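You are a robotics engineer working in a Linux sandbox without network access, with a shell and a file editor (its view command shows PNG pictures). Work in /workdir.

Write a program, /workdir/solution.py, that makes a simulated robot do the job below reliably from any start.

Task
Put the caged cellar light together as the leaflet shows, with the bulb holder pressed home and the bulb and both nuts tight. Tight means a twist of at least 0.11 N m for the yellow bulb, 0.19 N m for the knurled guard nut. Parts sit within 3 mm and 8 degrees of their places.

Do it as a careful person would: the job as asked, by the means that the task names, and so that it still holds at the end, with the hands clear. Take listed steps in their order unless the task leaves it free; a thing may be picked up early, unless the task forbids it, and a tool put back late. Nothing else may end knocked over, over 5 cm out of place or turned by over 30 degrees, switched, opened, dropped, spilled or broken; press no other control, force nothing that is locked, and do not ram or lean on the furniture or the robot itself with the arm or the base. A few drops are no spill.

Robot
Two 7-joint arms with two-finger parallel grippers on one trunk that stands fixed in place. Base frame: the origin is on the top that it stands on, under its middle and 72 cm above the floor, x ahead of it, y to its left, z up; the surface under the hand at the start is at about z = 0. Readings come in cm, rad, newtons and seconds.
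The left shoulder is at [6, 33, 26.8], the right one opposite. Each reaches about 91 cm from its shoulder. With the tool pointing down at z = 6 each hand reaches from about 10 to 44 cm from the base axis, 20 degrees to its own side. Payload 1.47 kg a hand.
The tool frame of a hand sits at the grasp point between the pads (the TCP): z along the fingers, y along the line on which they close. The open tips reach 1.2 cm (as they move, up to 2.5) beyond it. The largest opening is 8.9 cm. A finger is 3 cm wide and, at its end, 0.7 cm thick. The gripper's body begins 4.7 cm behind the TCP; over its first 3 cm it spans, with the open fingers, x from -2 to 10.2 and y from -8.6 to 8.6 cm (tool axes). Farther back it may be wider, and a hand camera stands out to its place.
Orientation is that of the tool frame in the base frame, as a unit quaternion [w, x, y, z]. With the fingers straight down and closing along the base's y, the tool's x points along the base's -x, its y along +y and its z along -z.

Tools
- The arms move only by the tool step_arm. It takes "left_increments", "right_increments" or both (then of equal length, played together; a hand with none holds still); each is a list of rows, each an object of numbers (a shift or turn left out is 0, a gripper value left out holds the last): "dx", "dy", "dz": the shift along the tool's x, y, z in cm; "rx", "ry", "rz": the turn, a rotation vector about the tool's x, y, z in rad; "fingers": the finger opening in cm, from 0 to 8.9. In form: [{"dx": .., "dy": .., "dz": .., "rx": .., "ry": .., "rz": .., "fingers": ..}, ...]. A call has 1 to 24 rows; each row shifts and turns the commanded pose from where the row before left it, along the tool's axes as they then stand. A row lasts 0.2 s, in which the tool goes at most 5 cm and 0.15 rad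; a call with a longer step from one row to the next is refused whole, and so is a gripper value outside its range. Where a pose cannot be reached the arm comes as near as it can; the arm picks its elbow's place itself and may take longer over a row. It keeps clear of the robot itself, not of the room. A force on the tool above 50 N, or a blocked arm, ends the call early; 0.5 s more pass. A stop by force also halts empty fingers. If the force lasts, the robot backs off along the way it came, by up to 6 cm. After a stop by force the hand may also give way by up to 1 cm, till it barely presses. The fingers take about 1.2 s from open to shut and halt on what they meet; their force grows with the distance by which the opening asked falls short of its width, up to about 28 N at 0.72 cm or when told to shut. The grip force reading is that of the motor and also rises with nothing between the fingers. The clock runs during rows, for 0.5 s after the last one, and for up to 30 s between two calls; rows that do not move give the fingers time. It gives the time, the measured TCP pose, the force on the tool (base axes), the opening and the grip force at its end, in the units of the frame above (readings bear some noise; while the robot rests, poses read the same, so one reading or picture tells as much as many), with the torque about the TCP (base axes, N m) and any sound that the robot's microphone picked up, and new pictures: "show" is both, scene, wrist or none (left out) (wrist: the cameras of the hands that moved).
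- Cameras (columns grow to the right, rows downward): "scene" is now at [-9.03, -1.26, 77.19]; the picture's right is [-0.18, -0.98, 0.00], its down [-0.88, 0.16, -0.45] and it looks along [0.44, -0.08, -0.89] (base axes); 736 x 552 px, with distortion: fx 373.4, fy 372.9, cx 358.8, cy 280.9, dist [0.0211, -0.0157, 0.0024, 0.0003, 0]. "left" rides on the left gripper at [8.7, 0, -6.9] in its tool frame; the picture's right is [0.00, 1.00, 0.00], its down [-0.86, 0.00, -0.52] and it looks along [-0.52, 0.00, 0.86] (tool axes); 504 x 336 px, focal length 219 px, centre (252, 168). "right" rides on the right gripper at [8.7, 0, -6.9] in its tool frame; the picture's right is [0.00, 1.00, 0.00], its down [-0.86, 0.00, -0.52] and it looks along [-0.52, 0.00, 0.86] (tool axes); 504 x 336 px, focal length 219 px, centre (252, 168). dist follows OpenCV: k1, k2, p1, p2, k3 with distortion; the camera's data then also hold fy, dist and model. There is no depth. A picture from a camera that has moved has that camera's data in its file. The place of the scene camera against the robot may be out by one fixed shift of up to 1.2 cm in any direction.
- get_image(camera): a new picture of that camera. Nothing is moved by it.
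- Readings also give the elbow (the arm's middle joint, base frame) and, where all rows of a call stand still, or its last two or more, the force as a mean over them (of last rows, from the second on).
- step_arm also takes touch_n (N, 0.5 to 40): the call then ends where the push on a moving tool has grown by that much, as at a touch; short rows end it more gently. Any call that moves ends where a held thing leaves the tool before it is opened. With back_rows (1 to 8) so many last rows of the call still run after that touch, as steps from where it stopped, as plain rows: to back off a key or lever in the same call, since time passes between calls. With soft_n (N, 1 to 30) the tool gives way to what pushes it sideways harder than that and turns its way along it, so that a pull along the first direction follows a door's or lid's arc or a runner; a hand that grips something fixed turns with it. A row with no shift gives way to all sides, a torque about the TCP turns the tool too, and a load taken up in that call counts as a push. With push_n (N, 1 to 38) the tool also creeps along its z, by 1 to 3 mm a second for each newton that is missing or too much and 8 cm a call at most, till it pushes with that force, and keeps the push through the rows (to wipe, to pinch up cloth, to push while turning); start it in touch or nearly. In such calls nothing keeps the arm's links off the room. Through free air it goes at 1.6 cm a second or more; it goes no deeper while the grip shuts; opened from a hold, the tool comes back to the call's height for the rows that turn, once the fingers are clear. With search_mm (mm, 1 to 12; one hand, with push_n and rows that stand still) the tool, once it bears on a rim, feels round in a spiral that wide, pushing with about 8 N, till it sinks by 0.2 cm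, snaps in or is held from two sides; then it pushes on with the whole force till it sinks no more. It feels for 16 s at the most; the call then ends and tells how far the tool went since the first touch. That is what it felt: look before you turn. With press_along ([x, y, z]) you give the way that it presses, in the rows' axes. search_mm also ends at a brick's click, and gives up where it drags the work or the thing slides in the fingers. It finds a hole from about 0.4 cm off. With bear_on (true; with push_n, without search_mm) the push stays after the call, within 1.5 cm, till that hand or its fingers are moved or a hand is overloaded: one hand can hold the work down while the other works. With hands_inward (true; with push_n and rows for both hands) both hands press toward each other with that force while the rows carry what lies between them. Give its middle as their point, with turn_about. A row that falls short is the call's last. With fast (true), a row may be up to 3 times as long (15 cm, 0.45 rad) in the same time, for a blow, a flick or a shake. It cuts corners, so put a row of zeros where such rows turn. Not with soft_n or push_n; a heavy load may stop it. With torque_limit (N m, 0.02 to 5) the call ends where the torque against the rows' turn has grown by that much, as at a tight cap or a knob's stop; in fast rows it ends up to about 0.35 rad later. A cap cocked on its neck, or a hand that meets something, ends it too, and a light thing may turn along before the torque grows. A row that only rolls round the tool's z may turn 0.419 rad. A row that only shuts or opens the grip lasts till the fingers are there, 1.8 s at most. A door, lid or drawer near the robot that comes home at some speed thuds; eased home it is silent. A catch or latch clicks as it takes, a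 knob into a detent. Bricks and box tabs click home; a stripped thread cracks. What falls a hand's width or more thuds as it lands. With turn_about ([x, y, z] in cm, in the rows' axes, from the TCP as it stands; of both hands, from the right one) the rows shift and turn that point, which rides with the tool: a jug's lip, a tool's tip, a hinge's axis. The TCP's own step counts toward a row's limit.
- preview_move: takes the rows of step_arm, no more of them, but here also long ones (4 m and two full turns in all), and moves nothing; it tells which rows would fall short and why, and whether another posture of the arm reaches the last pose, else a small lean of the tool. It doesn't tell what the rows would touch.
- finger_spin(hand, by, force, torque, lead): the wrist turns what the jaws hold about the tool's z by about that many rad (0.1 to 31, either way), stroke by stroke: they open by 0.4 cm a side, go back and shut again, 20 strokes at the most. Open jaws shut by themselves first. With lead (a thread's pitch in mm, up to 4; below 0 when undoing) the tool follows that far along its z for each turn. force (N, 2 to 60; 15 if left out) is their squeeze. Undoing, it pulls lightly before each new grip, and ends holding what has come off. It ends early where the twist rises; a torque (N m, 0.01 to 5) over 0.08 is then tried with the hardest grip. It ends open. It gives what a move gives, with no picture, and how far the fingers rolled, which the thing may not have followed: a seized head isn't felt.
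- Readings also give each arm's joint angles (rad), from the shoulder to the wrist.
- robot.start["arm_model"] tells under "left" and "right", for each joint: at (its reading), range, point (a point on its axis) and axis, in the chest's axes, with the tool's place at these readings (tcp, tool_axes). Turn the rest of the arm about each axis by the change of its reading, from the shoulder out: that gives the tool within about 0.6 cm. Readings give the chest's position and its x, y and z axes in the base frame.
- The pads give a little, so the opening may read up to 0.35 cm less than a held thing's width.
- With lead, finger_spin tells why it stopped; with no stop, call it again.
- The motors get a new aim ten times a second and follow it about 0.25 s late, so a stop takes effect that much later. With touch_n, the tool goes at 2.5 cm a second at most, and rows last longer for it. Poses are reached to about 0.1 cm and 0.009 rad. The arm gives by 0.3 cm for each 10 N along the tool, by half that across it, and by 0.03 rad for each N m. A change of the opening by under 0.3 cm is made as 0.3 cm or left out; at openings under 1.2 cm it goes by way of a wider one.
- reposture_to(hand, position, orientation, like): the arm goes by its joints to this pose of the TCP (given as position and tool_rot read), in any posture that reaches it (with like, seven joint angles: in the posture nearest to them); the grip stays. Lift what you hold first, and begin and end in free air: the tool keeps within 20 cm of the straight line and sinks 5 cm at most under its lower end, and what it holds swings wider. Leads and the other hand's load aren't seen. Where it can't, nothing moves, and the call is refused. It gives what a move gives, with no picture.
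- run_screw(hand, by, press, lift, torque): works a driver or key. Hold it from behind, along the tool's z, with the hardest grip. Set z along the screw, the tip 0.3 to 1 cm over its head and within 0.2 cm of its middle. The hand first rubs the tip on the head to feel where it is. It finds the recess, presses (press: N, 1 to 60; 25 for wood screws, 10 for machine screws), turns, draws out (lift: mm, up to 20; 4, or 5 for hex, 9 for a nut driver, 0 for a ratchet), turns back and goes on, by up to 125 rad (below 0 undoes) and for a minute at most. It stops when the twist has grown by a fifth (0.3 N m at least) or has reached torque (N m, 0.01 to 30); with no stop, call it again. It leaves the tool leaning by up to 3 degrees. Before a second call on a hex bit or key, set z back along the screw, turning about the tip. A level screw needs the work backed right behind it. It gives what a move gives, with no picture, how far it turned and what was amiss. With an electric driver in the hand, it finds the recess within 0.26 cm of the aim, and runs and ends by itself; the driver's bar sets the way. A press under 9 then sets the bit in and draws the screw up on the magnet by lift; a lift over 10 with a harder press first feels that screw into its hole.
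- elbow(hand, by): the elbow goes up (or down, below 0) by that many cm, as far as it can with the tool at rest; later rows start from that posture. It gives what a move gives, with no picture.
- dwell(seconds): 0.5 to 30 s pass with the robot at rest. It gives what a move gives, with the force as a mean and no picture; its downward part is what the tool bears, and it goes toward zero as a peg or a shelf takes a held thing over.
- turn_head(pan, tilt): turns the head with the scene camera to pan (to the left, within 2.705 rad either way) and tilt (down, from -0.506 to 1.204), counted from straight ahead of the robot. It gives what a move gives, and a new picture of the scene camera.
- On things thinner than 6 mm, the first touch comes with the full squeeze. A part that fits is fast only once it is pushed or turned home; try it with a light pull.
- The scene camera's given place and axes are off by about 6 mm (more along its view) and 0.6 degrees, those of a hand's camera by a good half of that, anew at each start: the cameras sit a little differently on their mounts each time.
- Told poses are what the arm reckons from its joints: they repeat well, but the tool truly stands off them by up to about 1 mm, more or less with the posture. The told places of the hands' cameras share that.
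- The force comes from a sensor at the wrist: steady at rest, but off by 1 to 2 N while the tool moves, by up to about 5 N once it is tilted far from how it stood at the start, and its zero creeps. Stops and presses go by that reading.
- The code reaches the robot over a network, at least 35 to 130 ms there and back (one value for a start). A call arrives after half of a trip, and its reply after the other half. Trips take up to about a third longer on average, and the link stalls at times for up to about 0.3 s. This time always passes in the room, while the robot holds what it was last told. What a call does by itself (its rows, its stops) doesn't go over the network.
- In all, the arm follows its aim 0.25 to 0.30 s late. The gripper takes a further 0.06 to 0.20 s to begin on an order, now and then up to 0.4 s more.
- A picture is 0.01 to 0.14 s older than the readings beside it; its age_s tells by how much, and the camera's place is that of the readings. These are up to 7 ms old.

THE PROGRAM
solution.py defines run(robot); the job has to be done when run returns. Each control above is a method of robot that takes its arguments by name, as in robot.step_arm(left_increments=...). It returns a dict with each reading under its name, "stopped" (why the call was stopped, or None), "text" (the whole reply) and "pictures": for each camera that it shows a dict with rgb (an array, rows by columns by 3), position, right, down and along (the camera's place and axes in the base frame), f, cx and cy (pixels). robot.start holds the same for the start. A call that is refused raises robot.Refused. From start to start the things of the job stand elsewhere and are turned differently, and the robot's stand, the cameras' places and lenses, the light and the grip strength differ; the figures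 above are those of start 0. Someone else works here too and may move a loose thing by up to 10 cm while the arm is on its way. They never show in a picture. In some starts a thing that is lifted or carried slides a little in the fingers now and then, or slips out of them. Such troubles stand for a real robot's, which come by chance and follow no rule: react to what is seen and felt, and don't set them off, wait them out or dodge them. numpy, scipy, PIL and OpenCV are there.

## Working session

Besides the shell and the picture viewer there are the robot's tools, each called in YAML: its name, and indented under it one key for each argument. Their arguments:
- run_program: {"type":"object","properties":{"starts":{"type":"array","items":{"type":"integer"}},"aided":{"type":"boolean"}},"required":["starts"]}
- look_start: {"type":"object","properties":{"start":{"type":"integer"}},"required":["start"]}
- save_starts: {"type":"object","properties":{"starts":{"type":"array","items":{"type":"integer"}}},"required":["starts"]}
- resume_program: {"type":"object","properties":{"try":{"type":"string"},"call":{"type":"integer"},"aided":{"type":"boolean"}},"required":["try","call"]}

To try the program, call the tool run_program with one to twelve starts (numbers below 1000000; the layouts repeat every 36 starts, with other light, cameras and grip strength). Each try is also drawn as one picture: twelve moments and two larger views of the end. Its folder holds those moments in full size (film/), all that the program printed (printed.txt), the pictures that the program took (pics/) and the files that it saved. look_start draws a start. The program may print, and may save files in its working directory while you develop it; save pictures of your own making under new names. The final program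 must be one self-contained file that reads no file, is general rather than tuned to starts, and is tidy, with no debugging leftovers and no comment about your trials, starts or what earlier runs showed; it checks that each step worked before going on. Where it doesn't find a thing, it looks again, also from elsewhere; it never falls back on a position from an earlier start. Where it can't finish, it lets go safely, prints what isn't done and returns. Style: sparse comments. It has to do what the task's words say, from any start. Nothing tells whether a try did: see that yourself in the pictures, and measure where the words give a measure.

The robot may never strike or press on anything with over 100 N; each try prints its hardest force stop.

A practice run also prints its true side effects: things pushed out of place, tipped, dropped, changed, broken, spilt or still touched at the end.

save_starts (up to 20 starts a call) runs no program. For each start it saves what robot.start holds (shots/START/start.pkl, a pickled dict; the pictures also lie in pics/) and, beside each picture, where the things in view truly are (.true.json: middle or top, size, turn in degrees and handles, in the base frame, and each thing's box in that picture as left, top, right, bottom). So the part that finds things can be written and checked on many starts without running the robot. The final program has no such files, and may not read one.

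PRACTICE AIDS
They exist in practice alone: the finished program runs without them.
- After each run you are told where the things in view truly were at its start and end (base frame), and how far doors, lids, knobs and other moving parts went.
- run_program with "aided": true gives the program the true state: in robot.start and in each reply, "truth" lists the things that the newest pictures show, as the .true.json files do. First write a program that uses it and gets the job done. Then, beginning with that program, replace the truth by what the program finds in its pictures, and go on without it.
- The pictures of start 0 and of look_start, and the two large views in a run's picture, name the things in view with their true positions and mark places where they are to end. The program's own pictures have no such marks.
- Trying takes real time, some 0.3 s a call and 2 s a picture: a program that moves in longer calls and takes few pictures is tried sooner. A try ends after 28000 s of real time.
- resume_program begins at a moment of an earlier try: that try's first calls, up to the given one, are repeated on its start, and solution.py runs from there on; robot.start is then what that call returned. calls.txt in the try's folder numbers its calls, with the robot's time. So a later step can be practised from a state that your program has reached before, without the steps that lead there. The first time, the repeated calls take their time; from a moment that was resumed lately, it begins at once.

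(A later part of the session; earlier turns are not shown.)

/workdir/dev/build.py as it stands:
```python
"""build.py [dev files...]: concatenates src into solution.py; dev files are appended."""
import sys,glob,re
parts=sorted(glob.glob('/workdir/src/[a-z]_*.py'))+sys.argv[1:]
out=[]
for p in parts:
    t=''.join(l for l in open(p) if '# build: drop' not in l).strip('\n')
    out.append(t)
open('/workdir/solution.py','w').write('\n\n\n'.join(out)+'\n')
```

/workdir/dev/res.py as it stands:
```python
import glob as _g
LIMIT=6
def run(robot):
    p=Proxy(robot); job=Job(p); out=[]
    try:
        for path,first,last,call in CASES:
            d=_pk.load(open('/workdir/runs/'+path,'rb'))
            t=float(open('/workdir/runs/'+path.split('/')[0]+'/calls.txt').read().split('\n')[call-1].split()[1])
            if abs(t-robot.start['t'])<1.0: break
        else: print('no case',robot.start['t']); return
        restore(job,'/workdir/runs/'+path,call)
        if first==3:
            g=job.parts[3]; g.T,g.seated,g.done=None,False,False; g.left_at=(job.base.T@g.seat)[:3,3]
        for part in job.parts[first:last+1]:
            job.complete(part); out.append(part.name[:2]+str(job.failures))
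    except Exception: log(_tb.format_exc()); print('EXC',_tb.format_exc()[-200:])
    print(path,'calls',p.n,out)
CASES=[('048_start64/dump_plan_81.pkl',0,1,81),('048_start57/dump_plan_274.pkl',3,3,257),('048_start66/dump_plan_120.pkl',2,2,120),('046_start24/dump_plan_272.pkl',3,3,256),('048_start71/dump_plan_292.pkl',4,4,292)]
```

```bash
cd /workdir; grep -E "^(NUDGE|TROUBLE|LOCATED|PLAN|SEAT|NO R)|push_n" runs/049_start64/log.txt | cut -c1-220; grep -A9 "^NUDGE" runs/049_start64/log.txt | grep step_ | cut -c1-150; echo; grep -vE "repost" runs/050_start57/log.txt | cut -c1-170; sed -i 's/dump_plan_292.pkl.,4,4,292/dump_plan_293.pkl'"'"',4,4,293/' dev/res.py; python dev/build.py dev/hooks.py dev/res.py
```

```text
LOCATED bulb holder [ 37.83 -24.79   2.51] tilt 105.3 yaw -13.0 like 0.55 o001 cpu 6
TROUBLE no hand can take the bulb holder as it lies
NUDGE bulb holder right tilt 0 [ 37.16 -19.12   4.3 ] [ 38.37 -25.2    4.3 ]
LOCATED bulb holder [ 38.44 -27.91   2.29] tilt 98.9 yaw 1.4 like 0.56 o002 cpu 22
PLAN bulb holder right cost 4.0 gap 0.0 tilts 28 25 hold 1 rest [ 12.11 -12.15   2.24] tilt 99.0 yaw -0.0 cpu 25
LOCATED bulb holder [ 12.03 -12.44   2.17] tilt 98.5 yaw -167.9 like 0.40 o003 cpu 30
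PLAN bulb holder right cost 7.6 gap 0.0 tilts 70 30 final cpu 31
  #187 t373 step_a r 6 {'push_n': 7, 'press_along': [0.5, 0.0, 0.87], 'search_mm': 3} [27.71 -6.79 10.46] F [ 2.  -1.2  6.7] Tz 0.000 w 3.47 
  #201 t399 step_a r 6 {'push_n': 7, 'press_along': [0.55, -0.0, 0.84], 'search_mm': 3} [27.7  -6.78 10.34] F [ 2.  -0.9  5.2] Tz 0.020 w 3.47 
  #212 t423 step_a r 6 {'push_n': 7, 'press_along': [0.6, 0.01, 0.8], 'search_mm': 3} [28.22 -6.38 10.22] F [-0.4  1.9  4.7] Tz -0.030 w 3.47 
TROUBLE the bulb holder does not go to its seat
TROUBLE reposture_to was refused: it found no way there; nothing moved
TROUBLE reposture_to was refused: it found no way there; nothing moved
LOCATED bulb holder [ 12.46 -11.94   2.29] tilt 98.2 yaw 94.1 like 0.47 o013 cpu 43
PLAN bulb holder right cost 7.0 gap 0.0 tilts 69 30 final cpu 44
NO ROUTE right True [ 0.85 -0.5   1.66  2.87 -0.45  1.09  2.74] [ 0.76  0.13  0.35  2.2  -0.27  1.31 -0.32]
NO ROUTE right True [ 0.85 -0.5   1.66  2.87 -0.45  1.09  2.74] [ 0.25  0.18  0.87  2.2  -0.35  1.34 -0.24]
  #276 t552 step_a r 6 {'push_n': 7, 'press_along': [0.5, -0.0, 0.86], 'search_mm': 3} [26.01 -4.03  9.33] F [-1.3 -4.8  9.7] Tz -0.190 w 3.55 
  #280 t557 step_a r 6 {'push_n': 30, 'press_along': [0.53, -0.0, 0.85]} [26.04 -3.6   8.69] F [-4.2 -5.3 27.4] Tz -0.030 w 3.55 
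  #281 t559 step_a r 6 {'push_n': 38, 'press_along': [0.54, -0.0, 0.84]} [26.06 -3.58  8.55] F [-5.7 -8.3 35.7] Tz -0.040 w 3.55 
SEAT bulb holder [-0.01  0.1   0.25] tilt 3.1 yaw 0.1 like 0.53 2 True base [26.15 -5.92  0.03] 0.1 o016
LOCATED collar [ 39.99 -17.81   0.  ] tilt 0.0 yaw -72.1 like 0.58 o017 cpu 51
PLAN collar right cost 1.1 gap 0.0 tilts 0 0 final cpu 51
TROUBLE the collar has left the hand
LOCATED collar [ 36.85 -13.4    1.02] tilt 22.2 yaw -0.1 like 0.60 o018 cpu 53
PLAN collar right cost 1.2 gap 0.0 tilts 22 0 final cpu 54
  #354 t666 step_a r 6 {'push_n': 7, 'press_along': [0.0, -0.0, 1.0], 'search_mm': 3} [26.06 -5.97  9.14] F [ 0.  -1.1  1. ] Tz 0.010 w 4.64 STOP stopped in row 6 (right hand): it sank and bears again, or is held from tw
SEAT collar [-0.08 -0.    0.09] tilt 4.5 yaw -0.1 like 0.41 2 True base [26.01 -6.16  0.03] -0.2 o021
  #97 t204 step_a r 16 {'touch_n': 6} [ 37.14 -19.13   4.23] F [0.  0.  0.5] Tz 0.000 w 0.0 
  #98 t209 step_a r 21 {'touch_n': 10} [ 38.36 -25.26   4.28] F [-0.1  1.6  2.8] Tz 0.010 w 0.0 
  #99 t210 step_a r 1  [ 38.19 -24.69   4.15] F [-0.1 -0.2  0. ] Tz 0.010 w 0.0 
  #100 t212 step_a r 11  [ 38.26 -24.72  10.34] F [ 0.  -0.3  0. ] Tz 0.000 w 0.0 

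ENV 2 {'OPENBLAS_NUM_THREADS': '1', 'OMP_NUM_THREADS': '1'} 2
SEAT gasket [-0.17  0.08  1.24] tilt 21.0 yaw 135.9 like 0.47 2 False base [ 31.07 -11.08   0.01] 0.4 o001
TAMP right tilt 54 [ 31.92 -11.29   7.14]
  #266 t464 step_a r 1  [32.3  -3.9  20.08] F [-0.1  0.   0.2] Tz 0.010 w 5.41 
  #269 t473 step_a r 24 {'touch_n': 8} [ 31.84 -11.3   11.94] F [-0.1 -1.5  1.8] Tz -0.210 w 5.41 
  #270 t477 step_a r 16 {'touch_n': 8} [ 31.79 -11.29   7.17] F [-0.2 -1.6  2.6] Tz -0.210 w 5.41 
  #271 t482 step_a r 21  [ 31.83 -11.34  19.18] F [ 0.  -1.4  1.8] Tz -0.200 w 5.41 
SEAT gasket [ 0.02 -0.07 -0.16] tilt 0.8 yaw 0.3 like 0.48 2 True base [ 31.06 -11.1    0.01] 0.3 o002
SNAP gasket call 276
```

resume_program:
  try: "runs/048_start66"
  call: 120

```text
start 66: the program ran to its end; ended at 392 s after 87 calls; force stops 0; side effects: none; picture: runs/051_start66/film.png
truly, at the start (base frame, cm): copper collar middle [46.1, -32.8, 0.8], turned 45.0 degrees; globe gasket middle [26.2, 13.8, 2.3], turned -90.0 degrees; glass globe middle [16.8, -2.2, 5.6], turned -150.0 degrees; wire guard middle [36.0, 9.0, 7.7], turned -90.0 degrees; porcelain bulb holder middle [36.2, -26.0, 4.2], turned -90.0 degrees; yellow bulb middle [19.1, -22.5, 2.3], turned 167.0 degrees; knurled guard nut middle [18.7, -28.3, 0.8], turned 63.0 degrees; knurled guard nut middle [43.4, -19.7, 0.8], turned 89.0 degrees; light base middle [31.8, -11.0, 3.9], turned -90.0 degrees; light parts board middle [31.2, -11.0, 1.6], turned -90.0 degrees; cellar light leaflet middle [63.0, -16.6, 13.3], turned -91.0 degrees
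truly, at the end (base frame, cm): copper collar middle [31.3, -11.0, 7.1], turned 73.0 degrees; globe gasket middle [26.2, 13.8, 2.3], turned -90.0 degrees; glass globe middle [16.8, -2.2, 5.6], turned -150.0 degrees; wire guard middle [36.0, 9.0, 7.7], turned -90.0 degrees; porcelain bulb holder middle [31.3, -11.0, 6.5], turned -93.0 degrees; yellow bulb middle [31.3, -11.0, 10.5], turned 104.0 degrees; knurled guard nut middle [18.7, -28.3, 0.8], turned 63.0 degrees; knurled guard nut middle [43.4, -19.7, 0.8], turned 89.0 degrees; light base middle [31.8, -11.1, 3.9], turned -93.0 degrees; light parts board middle [31.2, -11.0, 1.6], turned -90.0 degrees; cellar light leaflet middle [63.0, -16.6, 13.3], turned -91.0 degrees; projector base middle [29.3, 61.8, 5.9], turned -90.0 degrees; projector leaflet middle [63.3, 59.0, 13.3], turned -90.0 degrees; projector lamp middle [34.8, 31.3, 4.6], turned -90.0 degrees; barrel holder middle [44.0, 31.3, 4.0], turned -90.0 degrees; knurled hood nut middle [26.5, 30.0, 1.8], turned -90.0 degrees
048_start66/dump_plan_120.pkl calls 207 ['bu0']
```

resume_program:
  try: "runs/048_start71"
  call: 293

```text
start 71: the program ran to its end; ended at 599 s after 43 calls; force stops 0; side effects: none; picture: runs/052_start71/film.png
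truly, at the start (base frame, cm): copper collar middle [29.6, -29.9, 2.0], turned -113.0 degrees; globe gasket middle [26.2, 18.8, 2.3], turned -90.0 degrees; glass globe middle [18.1, -5.7, 6.2], turned -100.0 degrees; wire guard middle [43.7, 15.4, 7.4], turned 37.0 degrees; porcelain bulb holder middle [36.2, -21.0, 4.2], turned -90.0 degrees; yellow bulb middle [11.2, -9.2, 1.8], turned 110.0 degrees; knurled guard nut middle [19.4, -28.6, 0.8], turned 116.0 degrees; knurled guard nut middle [42.5, -9.5, 1.2], turned 91.0 degrees; cellar light leaflet middle [63.2, -7.0, 13.3], turned -90.0 degrees; light base middle [31.8, -6.0, 3.9], turned -90.0 degrees; light parts board middle [31.2, -6.0, 1.6], turned -90.0 degrees; barrel holder middle [44.0, 36.3, 4.0], turned -90.0 degrees
truly, at the end (base frame, cm): copper collar middle [31.5, -6.3, 7.1], turned -53.0 degrees; globe gasket middle [31.5, -6.3, 4.5], turned -106.0 degrees; glass globe middle [31.5, -6.4, 10.3], turned -178.0 degrees; wire guard middle [43.8, 15.4, 7.4], turned 38.0 degrees; porcelain bulb holder middle [31.5, -6.3, 6.5], turned -92.0 degrees; yellow bulb middle [31.5, -6.3, 10.5], turned -85.0 degrees; knurled guard nut middle [19.4, -28.6, 0.8], turned 116.0 degrees; knurled guard nut middle [42.5, -9.5, 1.2], turned 91.0 degrees; light base middle [32.1, -6.3, 3.9], turned -92.0 degrees; light parts board middle [31.2, -6.0, 1.6], turned -90.0 degrees; cellar light leaflet middle [63.2, -7.0, 13.3], turned -90.0 degrees; projector base middle [29.3, 66.8, 5.9], turned -90.0 degrees; projector leaflet middle [63.3, 64.0, 13.3], turned -90.0 degrees; lamp hood middle [42.5, 90.5, 5.0], turned -90.0 degrees; lens barrel middle [44.7, 44.7, 3.6], turned -90.0 degrees; slide carrier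 middle [37.0, 44.3, 3.3], turned 0.0 degrees
048_start71/dump_plan_293.pkl calls 336 ['gl0']
```

resume_program:
  try: "runs/046_start24"
  call: 256

```text
start 24: the program ran to its end; ended at 509 s after 31 calls; force stops 0; side effects: none; picture: runs/053_start24/film.png
truly, at the start (base frame, cm): copper collar middle [17.7, -7.5, 2.0], turned 86.0 degrees; globe gasket middle [21.2, 18.8, 2.3], turned -90.0 degrees; glass globe middle [21.2, 9.0, 6.8], turned -90.0 degrees; wire guard middle [37.8, 17.6, 7.5], turned 176.0 degrees; porcelain bulb holder middle [31.2, -21.0, 4.2], turned -90.0 degrees; yellow bulb middle [35.7, -13.9, 3.0], turned 93.0 degrees; knurled guard nut middle [39.2, -1.3, 0.8], turned 75.0 degrees; knurled guard nut middle [11.6, -3.7, 0.8], turned -60.0 degrees; cellar light leaflet middle [57.0, -10.0, 13.3], turned -89.0 degrees; light base middle [26.8, -6.0, 3.9], turned -90.0 degrees; light parts board middle [26.2, -6.0, 1.6], turned -90.0 degrees; projector lamp middle [29.8, 36.3, 4.6], turned -90.0 degrees
truly, at the end (base frame, cm): copper collar middle [26.4, -6.4, 7.2], turned 144.0 degrees; globe gasket middle [26.5, -6.4, 4.5], turned -34.0 degrees; glass globe middle [21.2, 9.0, 6.8], turned -90.0 degrees; wire guard middle [37.8, 17.6, 7.5], turned 176.0 degrees; porcelain bulb holder middle [26.4, -6.4, 6.5], turned -92.0 degrees; yellow bulb middle [26.4, -6.4, 10.5], turned 15.0 degrees; knurled guard nut middle [39.2, -1.3, 0.8], turned 75.0 degrees; knurled guard nut middle [11.6, -3.7, 0.8], turned -60.0 degrees; light base middle [27.0, -6.5, 3.9], turned -92.0 degrees; light parts board middle [26.2, -6.0, 1.6], turned -90.0 degrees; cellar light leaflet middle [57.0, -10.0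, 13.3], turned -89.0 degrees; projector leaflet middle [58.3, 64.0, 13.3], turned -90.0 degrees; projector base middle [24.3, 66.8, 5.9], turned -90.0 degrees; lamp hood middle [37.5, 90.5, 5.0], turned -90.0 degrees; projector lamp middle [29.8, 36.3, 4.6], turned -90.0 degrees; knurled hood nut middle [21.5, 35.0, 1.8], turned -90.0 degrees
046_start24/dump_plan_272.pkl calls 287 ['ga1']
```

```bash
cd /workdir && ls && wc -l src/*.py && cat dev/hooks.py && cat dev/build.py
```

```text
__pycache__
base_dev.py
dev
lib_dev.py
mont.py
pics
runs
shots
solution.py
src
start0
tab.py
   326 src/a_geometry.py
   157 src/b_models.py
    93 src/c_kinematics.py
   248 src/d_vision.py
   421 src/e_arm.py
   136 src/f_search.py
   315 src/g_grasps.py
   166 src/h_rig.py
   348 src/i_job.py
  2210 total
import pickle as _pk, time as _tm, traceback as _tb
np.set_printoptions(precision=2,suppress=True,linewidth=200)
_LOG=open('log.txt','w')
def log(*a): print(*a,file=_LOG,flush=True)
class Proxy:
    def __init__(s,r,n=0): s._r=r; s.n=n; s.start=r.start; s.Refused=r.Refused; s.last=r.start
    def __getattr__(s,name):
        f=getattr(s._r,name)
        def g(**k):
            s.n+=1
            try: r=f(**k)
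            except s._r.Refused as e: log('  #%d %s REFUSED %s'%(s.n,name,e),{a:np.round(b,2).tolist() if a!='hand' else b for a,b in k.items() if 'incr' not in a},'from',s.last.get(k.get('hand','left')+'_joint angles')); raise
            if name=='preview_move': log('PREVIEW',r['text'][:200])
            if name in('get_image','preview_move'): return r
            s.last=r
            h=k.get('hand') or ('left' if 'left_increments' in k else 'right'); rows=k.get(h+'_increments',[])
            o={a:(np.round(b,2).tolist()) for a,b in k.items() if a not in('hand','position','orientation','like') and 'incr' not in a}
            extra=[l for l in r['text'].split('\n') if 'heard' in l or 'reach' in l or 'search' in l or 'sank' in l]
            log('  #%d t%.0f %s %s %s'%(s.n,r['t'],name[:6],h[0],len(rows) or ''),o or '',np.array(r[h+'_position']),'F',np.array(r[h+'_ft_force']).round(1),'Tz %.3f'%r[h+'_wrist_torque'][2],'w',r[h+'_width'],('STOP '+r['stopped'].replace('the force on the tool changed by as much as was asked','touch').split('; the commanded')[0]) if r['stopped'] else '',*extra)
            return r
        return g
_N=[0]
def draw(tag,things,views,others,focus,rad,size=300):
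    ims=[]
    for v in views:
        pts=np.concatenate([v.project(v.outline(t,[*things,*others])[0]) for t in things])
        c=v.project(np.array(focus,float)); h=rad*v.focus/max(local(v.T,focus)[2],3)
        k=size/2/h; A=np.array([[-k,0,size/2+k*c[0]],[0,-k,size/2+k*c[1]]])
        im=cv2.warpAffine(np.ascontiguousarray(v.rgb[...,::-1]),A,(size,size),flags=cv2.INTER_CUBIC); raw=im.copy()
        for p in np.clip(pts@A[:,:2].T+A[:,2],-9,9999): cv2.circle(im,tuple((p*4).astype(int)),3,(0,255,0),-1,cv2.LINE_AA,2)
        ims.append(np.r_[im,raw])
    if ims: _N[0]+=1; cv2.imwrite('o%03d_%s.jpg'%(_N[0],tag.replace(' ','_')),np.concatenate(ims,1),[cv2.IMWRITE_JPEG_QUALITY,90]); return 'o%03d'%_N[0]
def tl(T): return '%s tilt %.1f yaw %.1f'%(T[:3,3],angle(T[:3,2],Z),heading(T[:,0]))
def wrap(cls,name,after=None):
    f=getattr(cls,name)
    def g(self,*a,**k):
        t0=_tm.process_time(); r=f(self,*a,**k)
        if after: after(self,r,*a,**k)
        return r
    setattr(cls,name,g)
_V=[]
wrap(Arm,'picture',lambda s,r:(_V.append(r),_V.__delitem__(slice(0,-3))))
def _loc(s,views,part): log('LOCATED',part.name,tl(part.T),'like %.2f'%likeness(part,views,s.known),draw('loc '+part.name,[part],views,s.known,part.middle,part.size*1.5+.5),'cpu %.0f'%_tm.process_time())
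wrap(Rig,'locate',_loc)
def _sight(s,r,arm,watcher=None):
    base=bool(watcher)
    p=arm.held; vs=_V[-2:] if watcher else _V[-1:]; rel=inverse(s.base.T@p.seat)@p.T
    log('SIGHT',p.name,'rel',tl(rel),'grip',arm.grip[:3,3],'%.1f'%angle(arm.grip[:3,2],-Z),'like',np.array([likeness(p,[v],s.known) for v in vs]),'base',s.base.T[:3,3],'%.1f'%heading(s.base.T[:,0]),np.array([agreement(s.base,[v],s.known) for v in vs]),
        draw('sight '+p.name,[p]+([s.base] if base else []),vs,s.known,p.middle,p.size*1.3+2.5))
wrap(Job,'sight',_sight)
wrap(Rig,'find_parts',lambda s,r,*a,**k:log('FOUND',*['\n    %s %s'%(p.name,None if p.T is None else tl(p.T)) for p in s.loose],'cpu %.0f'%_tm.process_time()))
_search=search
def search(part,centre,reach,*a):
    T,sc=_search(part,centre,reach,*a); log('search',part.name,reach,None if T is None else tl(T),'%.2f'%sc); return T,sc
_plan=plan_carry
def plan_carry(rig,part):
    dump(rig,'plan',part=rig.parts.index(part))
    p,final=_plan(rig,part); log('PLAN',part.name,p.arm.side,'cost %.1f gap %.1f'%(p.cost,p.gap),'tilts %.0f %.0f'%(angle(-p.pick[1][:3,2],Z),angle(-p.place[1][:3,2],Z)),'final' if final else 'hold %d rest '%part.holds.index(p.here.hold)+tl(p.there.T),'cpu %.0f'%_tm.process_time()); return p,final
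_acc=Job.accept
_chk=Job.inspect
_FV=[]
def _check(s,part,views=None,sunk=0.0):
    global likeness
    lk,seen=likeness,[]
    def ll(thing,views,*a): r=lk(thing,views,*a); seen.append((r,thing.T,views)); return r
    likeness=ll
    try: r=_chk(s,part,views,sunk)
    finally: likeness=lk
    sc,T,views=max(seen,key=lambda x:x[0]); t=Thing(part.shape,T)
    log('SEAT',part.name,tl(pose(local(s.base.T@part.seat,t.middle)-part.shape.middle,T[:3,:3])),'like %.2f'%sc,len(views),r,'base',s.base.T[:3,3],'%.1f'%heading(s.base.T[:,0]),views and draw('seat '+part.name,[t,s.base],views,[k for k in s.known if k is not part],t.middle,part.size*1.3+2.5))
    return r
Job.inspect=_check
_TR=[]
_stays=Rig.stays
def _st(s,part,views,within):
    r=_stays(s,part,views,within)
    if not r or within==0.5: log('STAYS',part.name,within,r,'%.2f'%likeness(part,views,s.known),'' if r else draw('stays '+part.name,[part],views,s.known,part.middle,part.size*1.5+2))
    return r
Rig.stays=_st
_stroke=Job.stroke
def _sk(s,arm,part,tool,span):
    r=_stroke(s,arm,part,tool,span); part.strokes=getattr(part,'strokes',0)+1
    if r: log('TIGHT',part.name,'%.3f'%r,'after',part.strokes,'strokes of',span)
    return r
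Job.stroke=_sk
_tinit=Trouble.__init__
Trouble.__init__=lambda s,m:(log('TROUBLE',m),_TR.append(m),_tinit(s,m))[2]
def snapshot(job,tag):
    _pk.dump(dict(n=job.robot.n,things=[t.T for t in job.things[:6]],parts=[(p.T,p.seat,p.seated,p.done) for p in job.parts],mounts=[(a.mount.offset,a.mount.grey) for a in job.arms]),open('snap_%s.pkl'%tag.replace(' ','_'),'wb')); log('SNAP',tag,'call',job.robot.n)
def restore(job,path,n=0):
    d=_pk.load(open(path,'rb')); job.robot.n=n or d['n']
    for t,T in zip(job.things,d['things']): t.T=T
    for p,v in zip(job.parts,d['parts']): p.T,_,p.seated,p.done=v; p.seat=v[1] if p.seated else p.seat
    for a,(o,g) in zip(job.arms,d['mounts']): a.mount.offset,a.mount.grey=o,g
    job.canopy=Thing(Shape(hull=[LOOSE_ROOM]),job.board.T)
_ps=plan_strokes
def plan_strokes(rig,part):
    r=_ps(rig,part); log('STROKES',part.name,r[0].side,r[2],'tilt %.0f'%angle(-r[1][1][:3,2],Z),r[1][1][:3,3],'cpu %.0f'%_tm.process_time()); return r

_route=Arm.route
def _rt(s,goal,high):
    r=_route(s,goal,high)
    if r is None: log('NO ROUTE',s.side,high,s.joints,goal); dump(s.rig,'route',goal=goal,side=s.side)
    return r
Arm.route=_rt
DEBUG=0

_H=Handover.__init__
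def _hi(s,rig,part):
    _H(s,rig,part); log('HANDOVER taker',s.arm.side,'cost %.1f tilt %.0f gap %.2f bearing %.0f'%(s.cost,angle(s.axis,Z),s.gap,heading(s.away)),'cpu %.0f'%_tm.process_time())
Handover.__init__=_hi
_ins=Job.insert
def _insert(s,arm,gap):
    r=_ins(s,arm,gap)
    if DEBUG: s.sight(arm,arm.other)
    return r
Job.insert=_insert

def dump(job,tag,**k):
    st=lambda r:{a:b for a,b in r.items() if a not in('pictures','truth')}
    _pk.dump(dict(k,start=st(job.robot.start),state=st(job.state),things=[t.T for t in job.things[:6]],parts=[(p.T,p.seat,p.seated,p.done) for p in job.parts],mounts=[(a.mount.offset,a.mount.grey) for a in job.arms],n=job.robot.n,
        held=[(a.held and job.parts.index(a.held),a.grip,a.caution) for a in job.arms]),open('dump_%s_%d.pkl'%(tag,job.robot.n),'wb'))
_complete=Job.complete
def _cp(s,part):
    _complete(s,part); snapshot(s,part.name)
Job.complete=_cp
_explore=Rig.explore
def _ex(s):
    _explore(s); log('BOARD',tl(s.board.T),'base',tl(s.base.T),'leaflet',s.leaflet.T is not None,[a.mount.offset*(1,1,1,57,57,57) for a in s.arms]); snapshot(s,'explored')
Rig.explore=_ex
_run=run
def run(robot):
    p=Proxy(robot)
    try: _run(p)
    except Exception: log(_tb.format_exc()); print('EXC',_tb.format_exc()[-200:])
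    log('END cpu %.0f'%_tm.process_time()); print('calls',p.n,'cpu %.0f'%_tm.process_time(),'troubles',len(_TR))
class Abort(Exception): pass
LIMIT=3
def _guard(cls,name):
    f=getattr(cls,name)
    def g(s,*a,**k):
        if s.failures>=LIMIT: raise Abort('too many failures')
        return f(s,*a,**k)
    setattr(cls,name,g)
_guard(Job,'found_seated'); _guard(Job,'tighten')
import os as _os
log('ENV',_os.cpu_count(),{k:v for k,v in _os.environ.items() if 'THREAD' in k},cv2.getNumThreads())
_pt=plan_tamp
def plan_tamp(rig,part):
    r=_pt(rig,part); log('TAMP',r[0].side,'tilt %.0f'%angle(-r[1][0][:3,2],Z),r[1][-1][:3,3]); return r
_pn=plan_nudge
def plan_nudge(rig,part):
    dump(rig,'nudge',part=rig.parts.index(part)); r=_pn(rig,part); log('NUDGE',part.name,r[0].side,'tilt %.0f'%angle(-r[1][0][:3,2],Z),r[1][2][:3,3],r[1][-1][:3,3]); return r
"""build.py [dev files...]: concatenates src into solution.py; dev files are appended."""
import sys,glob,re
parts=sorted(glob.glob('/workdir/src/[a-z]_*.py'))+sys.argv[1:]
out=[]
for p in parts:
    t=''.join(l for l in open(p) if '# build: drop' not in l).strip('\n')
    out.append(t)
open('/workdir/solution.py','w').write('\n\n\n'.join(out)+'\n')
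```

```bash
cd /workdir && cat src/i_job.py
```

```text
from h_rig import *  # build: drop

ATTEMPTS = 12


class Job(Rig):
    def height(self, part):
        """How far the part is above its seat."""
        return part.T[2, 3] - (self.base.T @ part.seat)[2, 3]

    def reach(self, arm, path, width=None):
        """Brings the hand to the start of a path, in a posture from which it can follow it."""
        arm.other.park()
        if width:
            arm.open_aloft(width)
        arm.travel(arm.postures_for(path, arm.obstacles()))

    def pick(self, arm, plan, part, views):
        """Lowers the open hand round the part, after a last look at it, and lifts it."""
        hold = plan.here.hold
        self.reach(arm, plan.pick, hold.opening)
        view, planned = arm.picture(), plan.here.T
        if not self.stays(part, [view], 0.3):
            raise Trouble(f'the {part.name} is no longer where it was')
        settle(part, self.board, [*views, view], self.known)
        R = rotvec(turn_between(planned, part.T) * Z * bool(part.key)) @ planned[:3, :3]
        grip = inverse(plan.pick[1]) @ planned
        tool = pose(part.middle - R @ part.shape.middle, R) @ inverse(grip)
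        if arm.move(shifted(tool, 1.2 * Z), 0.6, touch_n=6) or arm.move(tool, 0.3, touch_n=5):
            arm.unload()
        # Glass that lies on its side cannot be made out from so near.
        check = self.failures < 2 and not (part.shape.clear and part.axis[2] < 0.5)
        if norm(arm.pose[:3, 3] - tool[:3, 3]) > 0.3 or check and not self.stays(part, [arm.picture()], 0.5):
            arm.move(plan.pick[0], 0.6)
            raise Trouble(f'the hand did not come round the {part.name}')
        if not -0.5 < arm.fingers(0) - hold.width < 0.25:
            arm.fingers(hold.opening)
            arm.move(plan.pick[0], 0.6, touch_n=8)
            raise Trouble(f'the fingers did not close on the {part.name}')
        arm.hold(part, grip)
        if arm.lift(2, 0.5, touch_n=12) or arm.lift(HOVER - 2):
            raise Trouble(f'the {part.name} did not come up')

    def sight(self, arm, watcher=None):
        """Measures how the part sits in the hand, and where the base is."""
        part, views = arm.held, [a.picture() for a in (arm, watcher) if a]
        pinch = inverse(part.T) @ pose(apply(part.T, part.hold.stations[0] * Z), arm.pose[:3, :3])
        shift = 0.06 if part.shape is NUT else 0.15
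        guesses = [(part.T, (shift, 0.05, shift, 0.005, 0.008, 0.005), 1.15),
                   *((T, (0.3, 0.08, 0.3, 0.02, 0.08, 0.02), 1) for T in slide_guesses(part, part.T @ pinch, views))]
        found = []
        for part.T, slack, favour in guesses:
            fit([Unknown([part], slack, part.T @ pinch)], views, self.known)
            found.append((favour * likeness(part, views, self.known), part.T))
        score, part.T = max(found, key=lambda pair: pair[0])
        if score < 0.7 * SURE:
            raise Trouble(f'the {part.name} is not seen in the hand')
        arm.grip = inverse(arm.pose) @ part.T
        if watcher:
            self.track_base(views)

    def aim(self, arm, height, axis):
        """The tool pose that holds the part along the axis at this height above its seat."""
        part, seat = arm.held, self.base.T @ arm.held.seat
        R = swing(part.axis, axis) @ part.T[:3, :3]
        if part.key:
            R = turn(Z, wrapped(heading(seat[:, 0]) - heading(R[:, 0]), 180)) @ R
        return pose(seat[:3, 3] + height * Z, R) @ inverse(arm.grip)

    def line_up(self, arm, watcher, height, axis):
        """Brings the part to this height over its seat, and corrects its place until the pictures agree."""
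        goal = self.aim(arm, height, axis)
        for _ in range(4):
            if arm.move(goal, 0.6, touch_n=6):
                return
            self.sight(arm, watcher)
            last, goal = goal @ arm.grip, self.aim(arm, height, axis)
            wanted = goal @ arm.grip
            if norm(wanted[:2, 3] - last[:2, 3]) < 0.08 and norm(turn_between(wanted, last)) < 0.08 / arm.held.size + 0.006:
                break
        arm.move(goal, 0.6, touch_n=6)

    def pass_on(self, giver, plan, path, width):
        """Holds the gasket out, where the other hand comes in along the path and takes it over."""
        part, taker, ring = giver.held, giver.other, plan.ring
        taker.open_aloft(width + 1.5)
        if not taker.go([plan.postures[taker]]):
            giver.step_aside()
            taker.travel([plan.postures[taker]])
            giver.travel([plan.postures[giver]])
        giver.move(self.aim(giver, ring[2, 3] - part.seat[2, 3], ring[:3, 2]), 0.6, touch_n=8)
        self.sight(giver, taker)
        shift = pose(part.T[:3, 3], swing(ring[:3, 2], part.axis) @ ring[:3, :3]) @ inverse(ring)
        if taker.move(shift @ path[0]) or taker.move(shift @ path[1], 0.3, touch_n=5) or abs(taker.fingers(0) - width) > 0.35:
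            taker.fingers(width + 1.5)
            taker.move(path[0], 0.6)
            raise Trouble(f'the {taker.side} hand did not get hold of the {part.name}')
        self.release(giver, -4 * giver.pose[:3, 2], giver.span + 1.4)
        taker.hold(part, inverse(path[1]) @ ring)

    def post_watcher(self, arm, plan):
        """Brings the free hand to where its camera sees the part go to its seat."""
        part, watcher = arm.held, arm.other
        seat = (self.base.T @ part.seat)[:3, 3]
        points = np.concatenate([around(seat + (z - part.seat[2, 3]) * Z + 0.5 * Z, part.core.high[0] + 0.3)[1:]
                                 for z in part.gates])
        lowest = arm.linkage.solve(min(plan.place, key=lambda tool: tool[2, 3]), arm.joints)[0][0]
        in_use = [self.canopy, *arm.body(lowest), *arm.body((lowest + arm.joints) / 2)]
        with contextlib.suppress(Trouble):
            watcher.travel(watcher.viewpoints(points, 23, 32, heading((arm.pose @ CAMERA)[:3, 3] - seat) + ACROSS, in_use))
            return watcher

    def sink(self, arm, height, touch):
        """Lowers the part to this height above its seat, or until it touches."""
        part = arm.held
        rest = self.height(part) - height
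        if rest < 0.8 or not arm.lift(0.6 - rest, 0.3, touch_n=touch):
            arm.lift(height - self.height(part), 0.12, touch_n=touch)
        return self.height(part)

    def insert(self, arm, gap):
        """Takes the part from its last gate to its seat; tells whether it got there."""
        part = arm.held
        if gap:
            return self.sink(arm, gap, 3) < gap + part.leeway
        if self.sink(arm, -0.15, 6) > (0.1 if part.shape is NUT else part.leeway):
            arm.press(7, search_mm=3)
            arm.unload()
            self.sink(arm, -0.15, 6)
        there = self.height(part) <= part.leeway
        if there and part.shape is HOLDER:
            arm.press(30)
            if 'snap' not in self.state['text']:
                arm.press(38)
            there = self.height(part) < 0.2
        arm.unload()
        return there

    def release(self, arm, away, opening):
        arm.held.left_at, arm.held = arm.held.middle, None
        arm.fingers(min(arm.span + 0.75, opening))
        if opening > arm.span + 1:
            arm.fingers(opening)
        clear = shifted(arm.aimed, away)
        arm.move(shifted(arm.aimed, 1.5 * unit(away)), 0.4, touch_n=8)
        arm.move(clear, 1.0)

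    def set_down(self, arm, path):
        self.reach(arm, path)
        arm.move(path[1], 0.3, touch_n=5)
        arm.unload()
        self.release(arm, HOVER * Z, arm.span + 1.6)

    def lower(self, arm, watcher, plan):
        part = arm.held
        self.sight(arm, watcher)
        for gate in part.gates:
            self.line_up(arm, watcher, gate - part.seat[2, 3], plan.axis)
        for _ in range(3):
            if self.insert(arm, plan.gap):
                return
            arm.lift(max(part.gates[-1] - part.seat[2, 3] - self.height(part), 0.6), 0.4)
            self.sight(arm, watcher)
            self.line_up(arm, watcher, self.height(part), plan.axis)
        raise Trouble(f'the {part.name} does not go to its seat')

    def seat(self, plan, part):
        arm, watcher = plan.arm, self.post_watcher(plan.arm, plan)
        try:
            self.lower(arm, watcher, plan)
        except Trouble:
            arm.lift(plan.place[0][2, 3] - arm.pose[2, 3], 0.6)
            raise
        else:
            self.release(arm, plan.away, 1.3 if plan.gap else part.hold.opening)
            if plan.gap:
                arm.lift(10)
            self.inspect(part, [a.picture() for a in (arm, watcher) if a])
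        finally:
            arm.other.park()
        if not part.seated:
            raise Trouble(f'the {part.name} is not on its seat')

    def accept(self, part):
        """Notes the part as seated if it lies so. One with a thread may stand loosely in it or be screwed in."""
        threaded = bool(part.torque)
        seat = shifted(self.base.T @ part.seat, np.clip(self.height(part), -THREAD * threaded, 0) * Z)
        off = part.middle - apply(seat, part.shape.middle)
        if (norm(off[:2]) < 0.6 and -0.6 < off[2] < 0.3 + 0.15 * threaded and angle(part.axis, Z) < 9 + 6 * threaded
                and not (part.key and abs(wrapped(heading(part.T[:, 0]) - heading(seat[:, 0]), 180)) > 8)):
            part.T, part.seated = seat, True
        return part.seated

    def inspect(self, part, views=None, sunk=0.0):
        """Finds out whether the part is on its seat; `sunk` is how far it is thought to be screwed in."""
        part.seated, part.T = False, shifted(self.base.T @ part.seat, -sunk * Z)
        views = views or self.look_twice(part.middle, part.size, 17 + 1.5 * part.size, 35)
        self.track_base(views)
        seat, found = shifted(self.base.T @ part.seat, -sunk * Z), []
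        for part.T in [seat, *(seat @ perch for perch in PERCHES if part.shape is GASKET)]:
            fit([Unknown([part], (0.5, 0.5, 0.5, 0.1, 0.1, 0.05))], views, self.known)
            found.append((likeness(part, views, self.known), part.T))
        score, T = max(found, key=lambda pair: pair[0])
        part.T = T if score > 0.8 * SURE else None
        return part.T is not None and self.accept(part)

    def stroke(self, arm, part, tool, span):
        """Turns the part by one stroke, in small steps once it resists, and lets go; gives the twist that it bore."""
        centre, idle, count = part.T[:3, 3], arm.twist(part.T[:3, 3]), span // 8 + 1
        if abs(arm.fingers(0) - part.hold.width) > 0.4:
            raise Trouble(f'the fingers did not close on the {part.name}')
        path = [shifted(swivelled(tool, centre, -span * s), -0.11 * s * Z) for s in np.arange(1, count + 1) / count]
        angles, twists = [0, 0], [0, 0]
        if arm.follow(path, torque_limit=0.5 * part.torque):
            while angles[-1] < span and twists[-1] < 1.7 * part.torque:
                stopped = arm.follow([swivelled(arm.aimed, centre, -16 * part.torque)])
                angles.append(np.degrees(norm(turn_between(tool, arm.aimed))))
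                twists.append(arm.twist(centre) - idle)
                if stopped or len(angles) > span:
                    break
        arm.fingers(part.hold.width + 0.8)
        twists = twists - (arm.twist(centre) - idle) * np.array(angles) / max(angles[-1], 1)
        return (twists[1:] + twists[:-1]).max() / 2

    def screw(self, arm, part, tool, span):
        """Turns the part until it bears well over its torque, or just over it in two strokes, as when the pads slip."""
        before = 0.0
        for _ in range(2800 // span):
            twist = self.stroke(arm, part, tool, span)
            if twist > 1.4 * part.torque or min(twist, before) > 1.1 * part.torque:
                return True
            gone, before = np.degrees(norm(turn_between(tool, arm.aimed))), twist
            arm.follow([swivelled(tool, part.T[:3, 3], -a) for a in np.linspace(gone, 0, int(gone / 8) + 2)[1:]])

    def tighten(self, part):
        arm, path, span = plan_strokes(self, part)
        self.reach(arm, path, part.hold.opening)
        tight = False
        with contextlib.suppress(Trouble):
            tight = not arm.move(path[1], 0.4, touch_n=6) and self.screw(arm, part, path[1], span)
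        arm.fingers(part.hold.opening)
        arm.lift(HOVER, 0.6)
        part.left_at = part.middle
        if not (self.inspect(part, sunk=THREAD) and tight and self.height(part) < -0.3 * THREAD):
            raise Trouble(f'the {part.name} does not get tight')

    def put_back(self, arm, path):
        """Puts down what the hand may hold: where the path ends, or else right below."""
        if arm.held:
            with contextlib.suppress(Trouble):
                self.set_down(arm, path)
        if arm.held:
            arm.lift(-arm.pose[2, 3], 0.5, touch_n=5)
            arm.unload()
            self.release(arm, HOVER * Z, arm.span + 1.6)

    def mount(self, part, views):
        plan, final = plan_carry(self, part)
        try:
            self.pick(plan.arm, plan, part, views)
            if final:
                self.reach(plan.arm, plan.place)
                self.seat(plan, part)
            else:
                self.set_down(plan.arm, plan.place)
        finally:
            self.put_back(plan.arm, plan.pick)

    def mount_gasket(self, part, views):
        plan = Handover(self, part)
        try:
            self.pick(plan.giver, plan, part, views)
            plan.giver.travel([plan.postures[plan.giver]])
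            self.sight(plan.giver)
            self.pass_on(plan.giver, plan, plan.place, GasketHold.THICKNESS)
            self.seat(plan, part)
        finally:
            if plan.arm.held:
                with contextlib.suppress(Trouble):
                    self.pass_on(plan.arm, plan, plan.offer, part.hold.width)
            self.put_back(plan.arm, plan.place[:2])
            self.put_back(plan.giver, plan.pick)

    def tamp(self, part):
        """Presses down a gasket that hangs aslant. Where that fails, it is left to the rim of the globe."""
        for _ in range(2):
            with contextlib.suppress(Trouble):
                arm, path = plan_tamp(self, part)
                self.reach(arm, path, ASTRIDE)
                arm.move(path[-1], 0.3, touch_n=8)
                arm.move(path[0], 0.6)
                if self.inspect(part):
                    return
            self.failures += 1
        part.T, part.seated = self.base.T @ part.seat, True

    def nudge(self, part):
        arm, path = plan_nudge(self, part)
        self.reach(arm, path, 0.1)
        if not arm.move(path[2], 0.4, touch_n=6):
            arm.move(path[-1], 0.3, touch_n=10)
        gone = (arm.pose - path[2])[:3, 3] * (1, 1, 0)
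        part.T, part.left_at = None, part.middle + gone
        arm.move(shifted(arm.aimed, -0.1 * gone))
        arm.lift(path[0][2, 3] - arm.pose[2, 3], 0.6)

    def found_seated(self, part):
        """Whether a part that has left the hand over its seat turns out to be on it."""
        if part.left_at is not None and norm(part.left_at[:2] - (self.base.T @ part.seat)[:2, 3]) < 3:
            if not self.inspect(part) and part.shape is GASKET and part.T is not None:
                self.tamp(part)
        return part.seated

    def complete(self, part):
        """Mounts the part and, if it is to be tight, tightens it; a step that fails is begun again."""
        part.done, self.failures, reason = False, 0, f'the {part.name} cannot be turned the right way up'
        for arm in self.arms:
            arm.caution, arm.shunned = 0.0, []
        for _ in range(ATTEMPTS):
            try:
                if not (part.seated or self.found_seated(part)):
                    views = self.locate(part)
                    if not self.accept(part):
                        (self.mount_gasket if part.shape is GASKET else self.mount)(part, views)
                if part.seated:
                    if part.torque:
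                        self.tighten(part)
                    part.done = True
                    return
            except Trouble as trouble:
                self.failures, reason = self.failures + 1, str(trouble)
                if isinstance(trouble, Cramped):
                    with contextlib.suppress(Trouble):
                        self.nudge(part)
        raise Trouble(reason)


def run(robot):
    job = Job(robot)
    try:
        job.explore()
        # The second nut may take load off the first, which is therefore tightened once more.
        for part in [*job.parts, job.parts[-2]]:
            job.complete(part)
    except Trouble as trouble:
        print(f'Stopped because {trouble}. Not done:', ', '.join(part.name for part in job.parts if not part.done))
    for arm in job.arms:
        arm.park()
```

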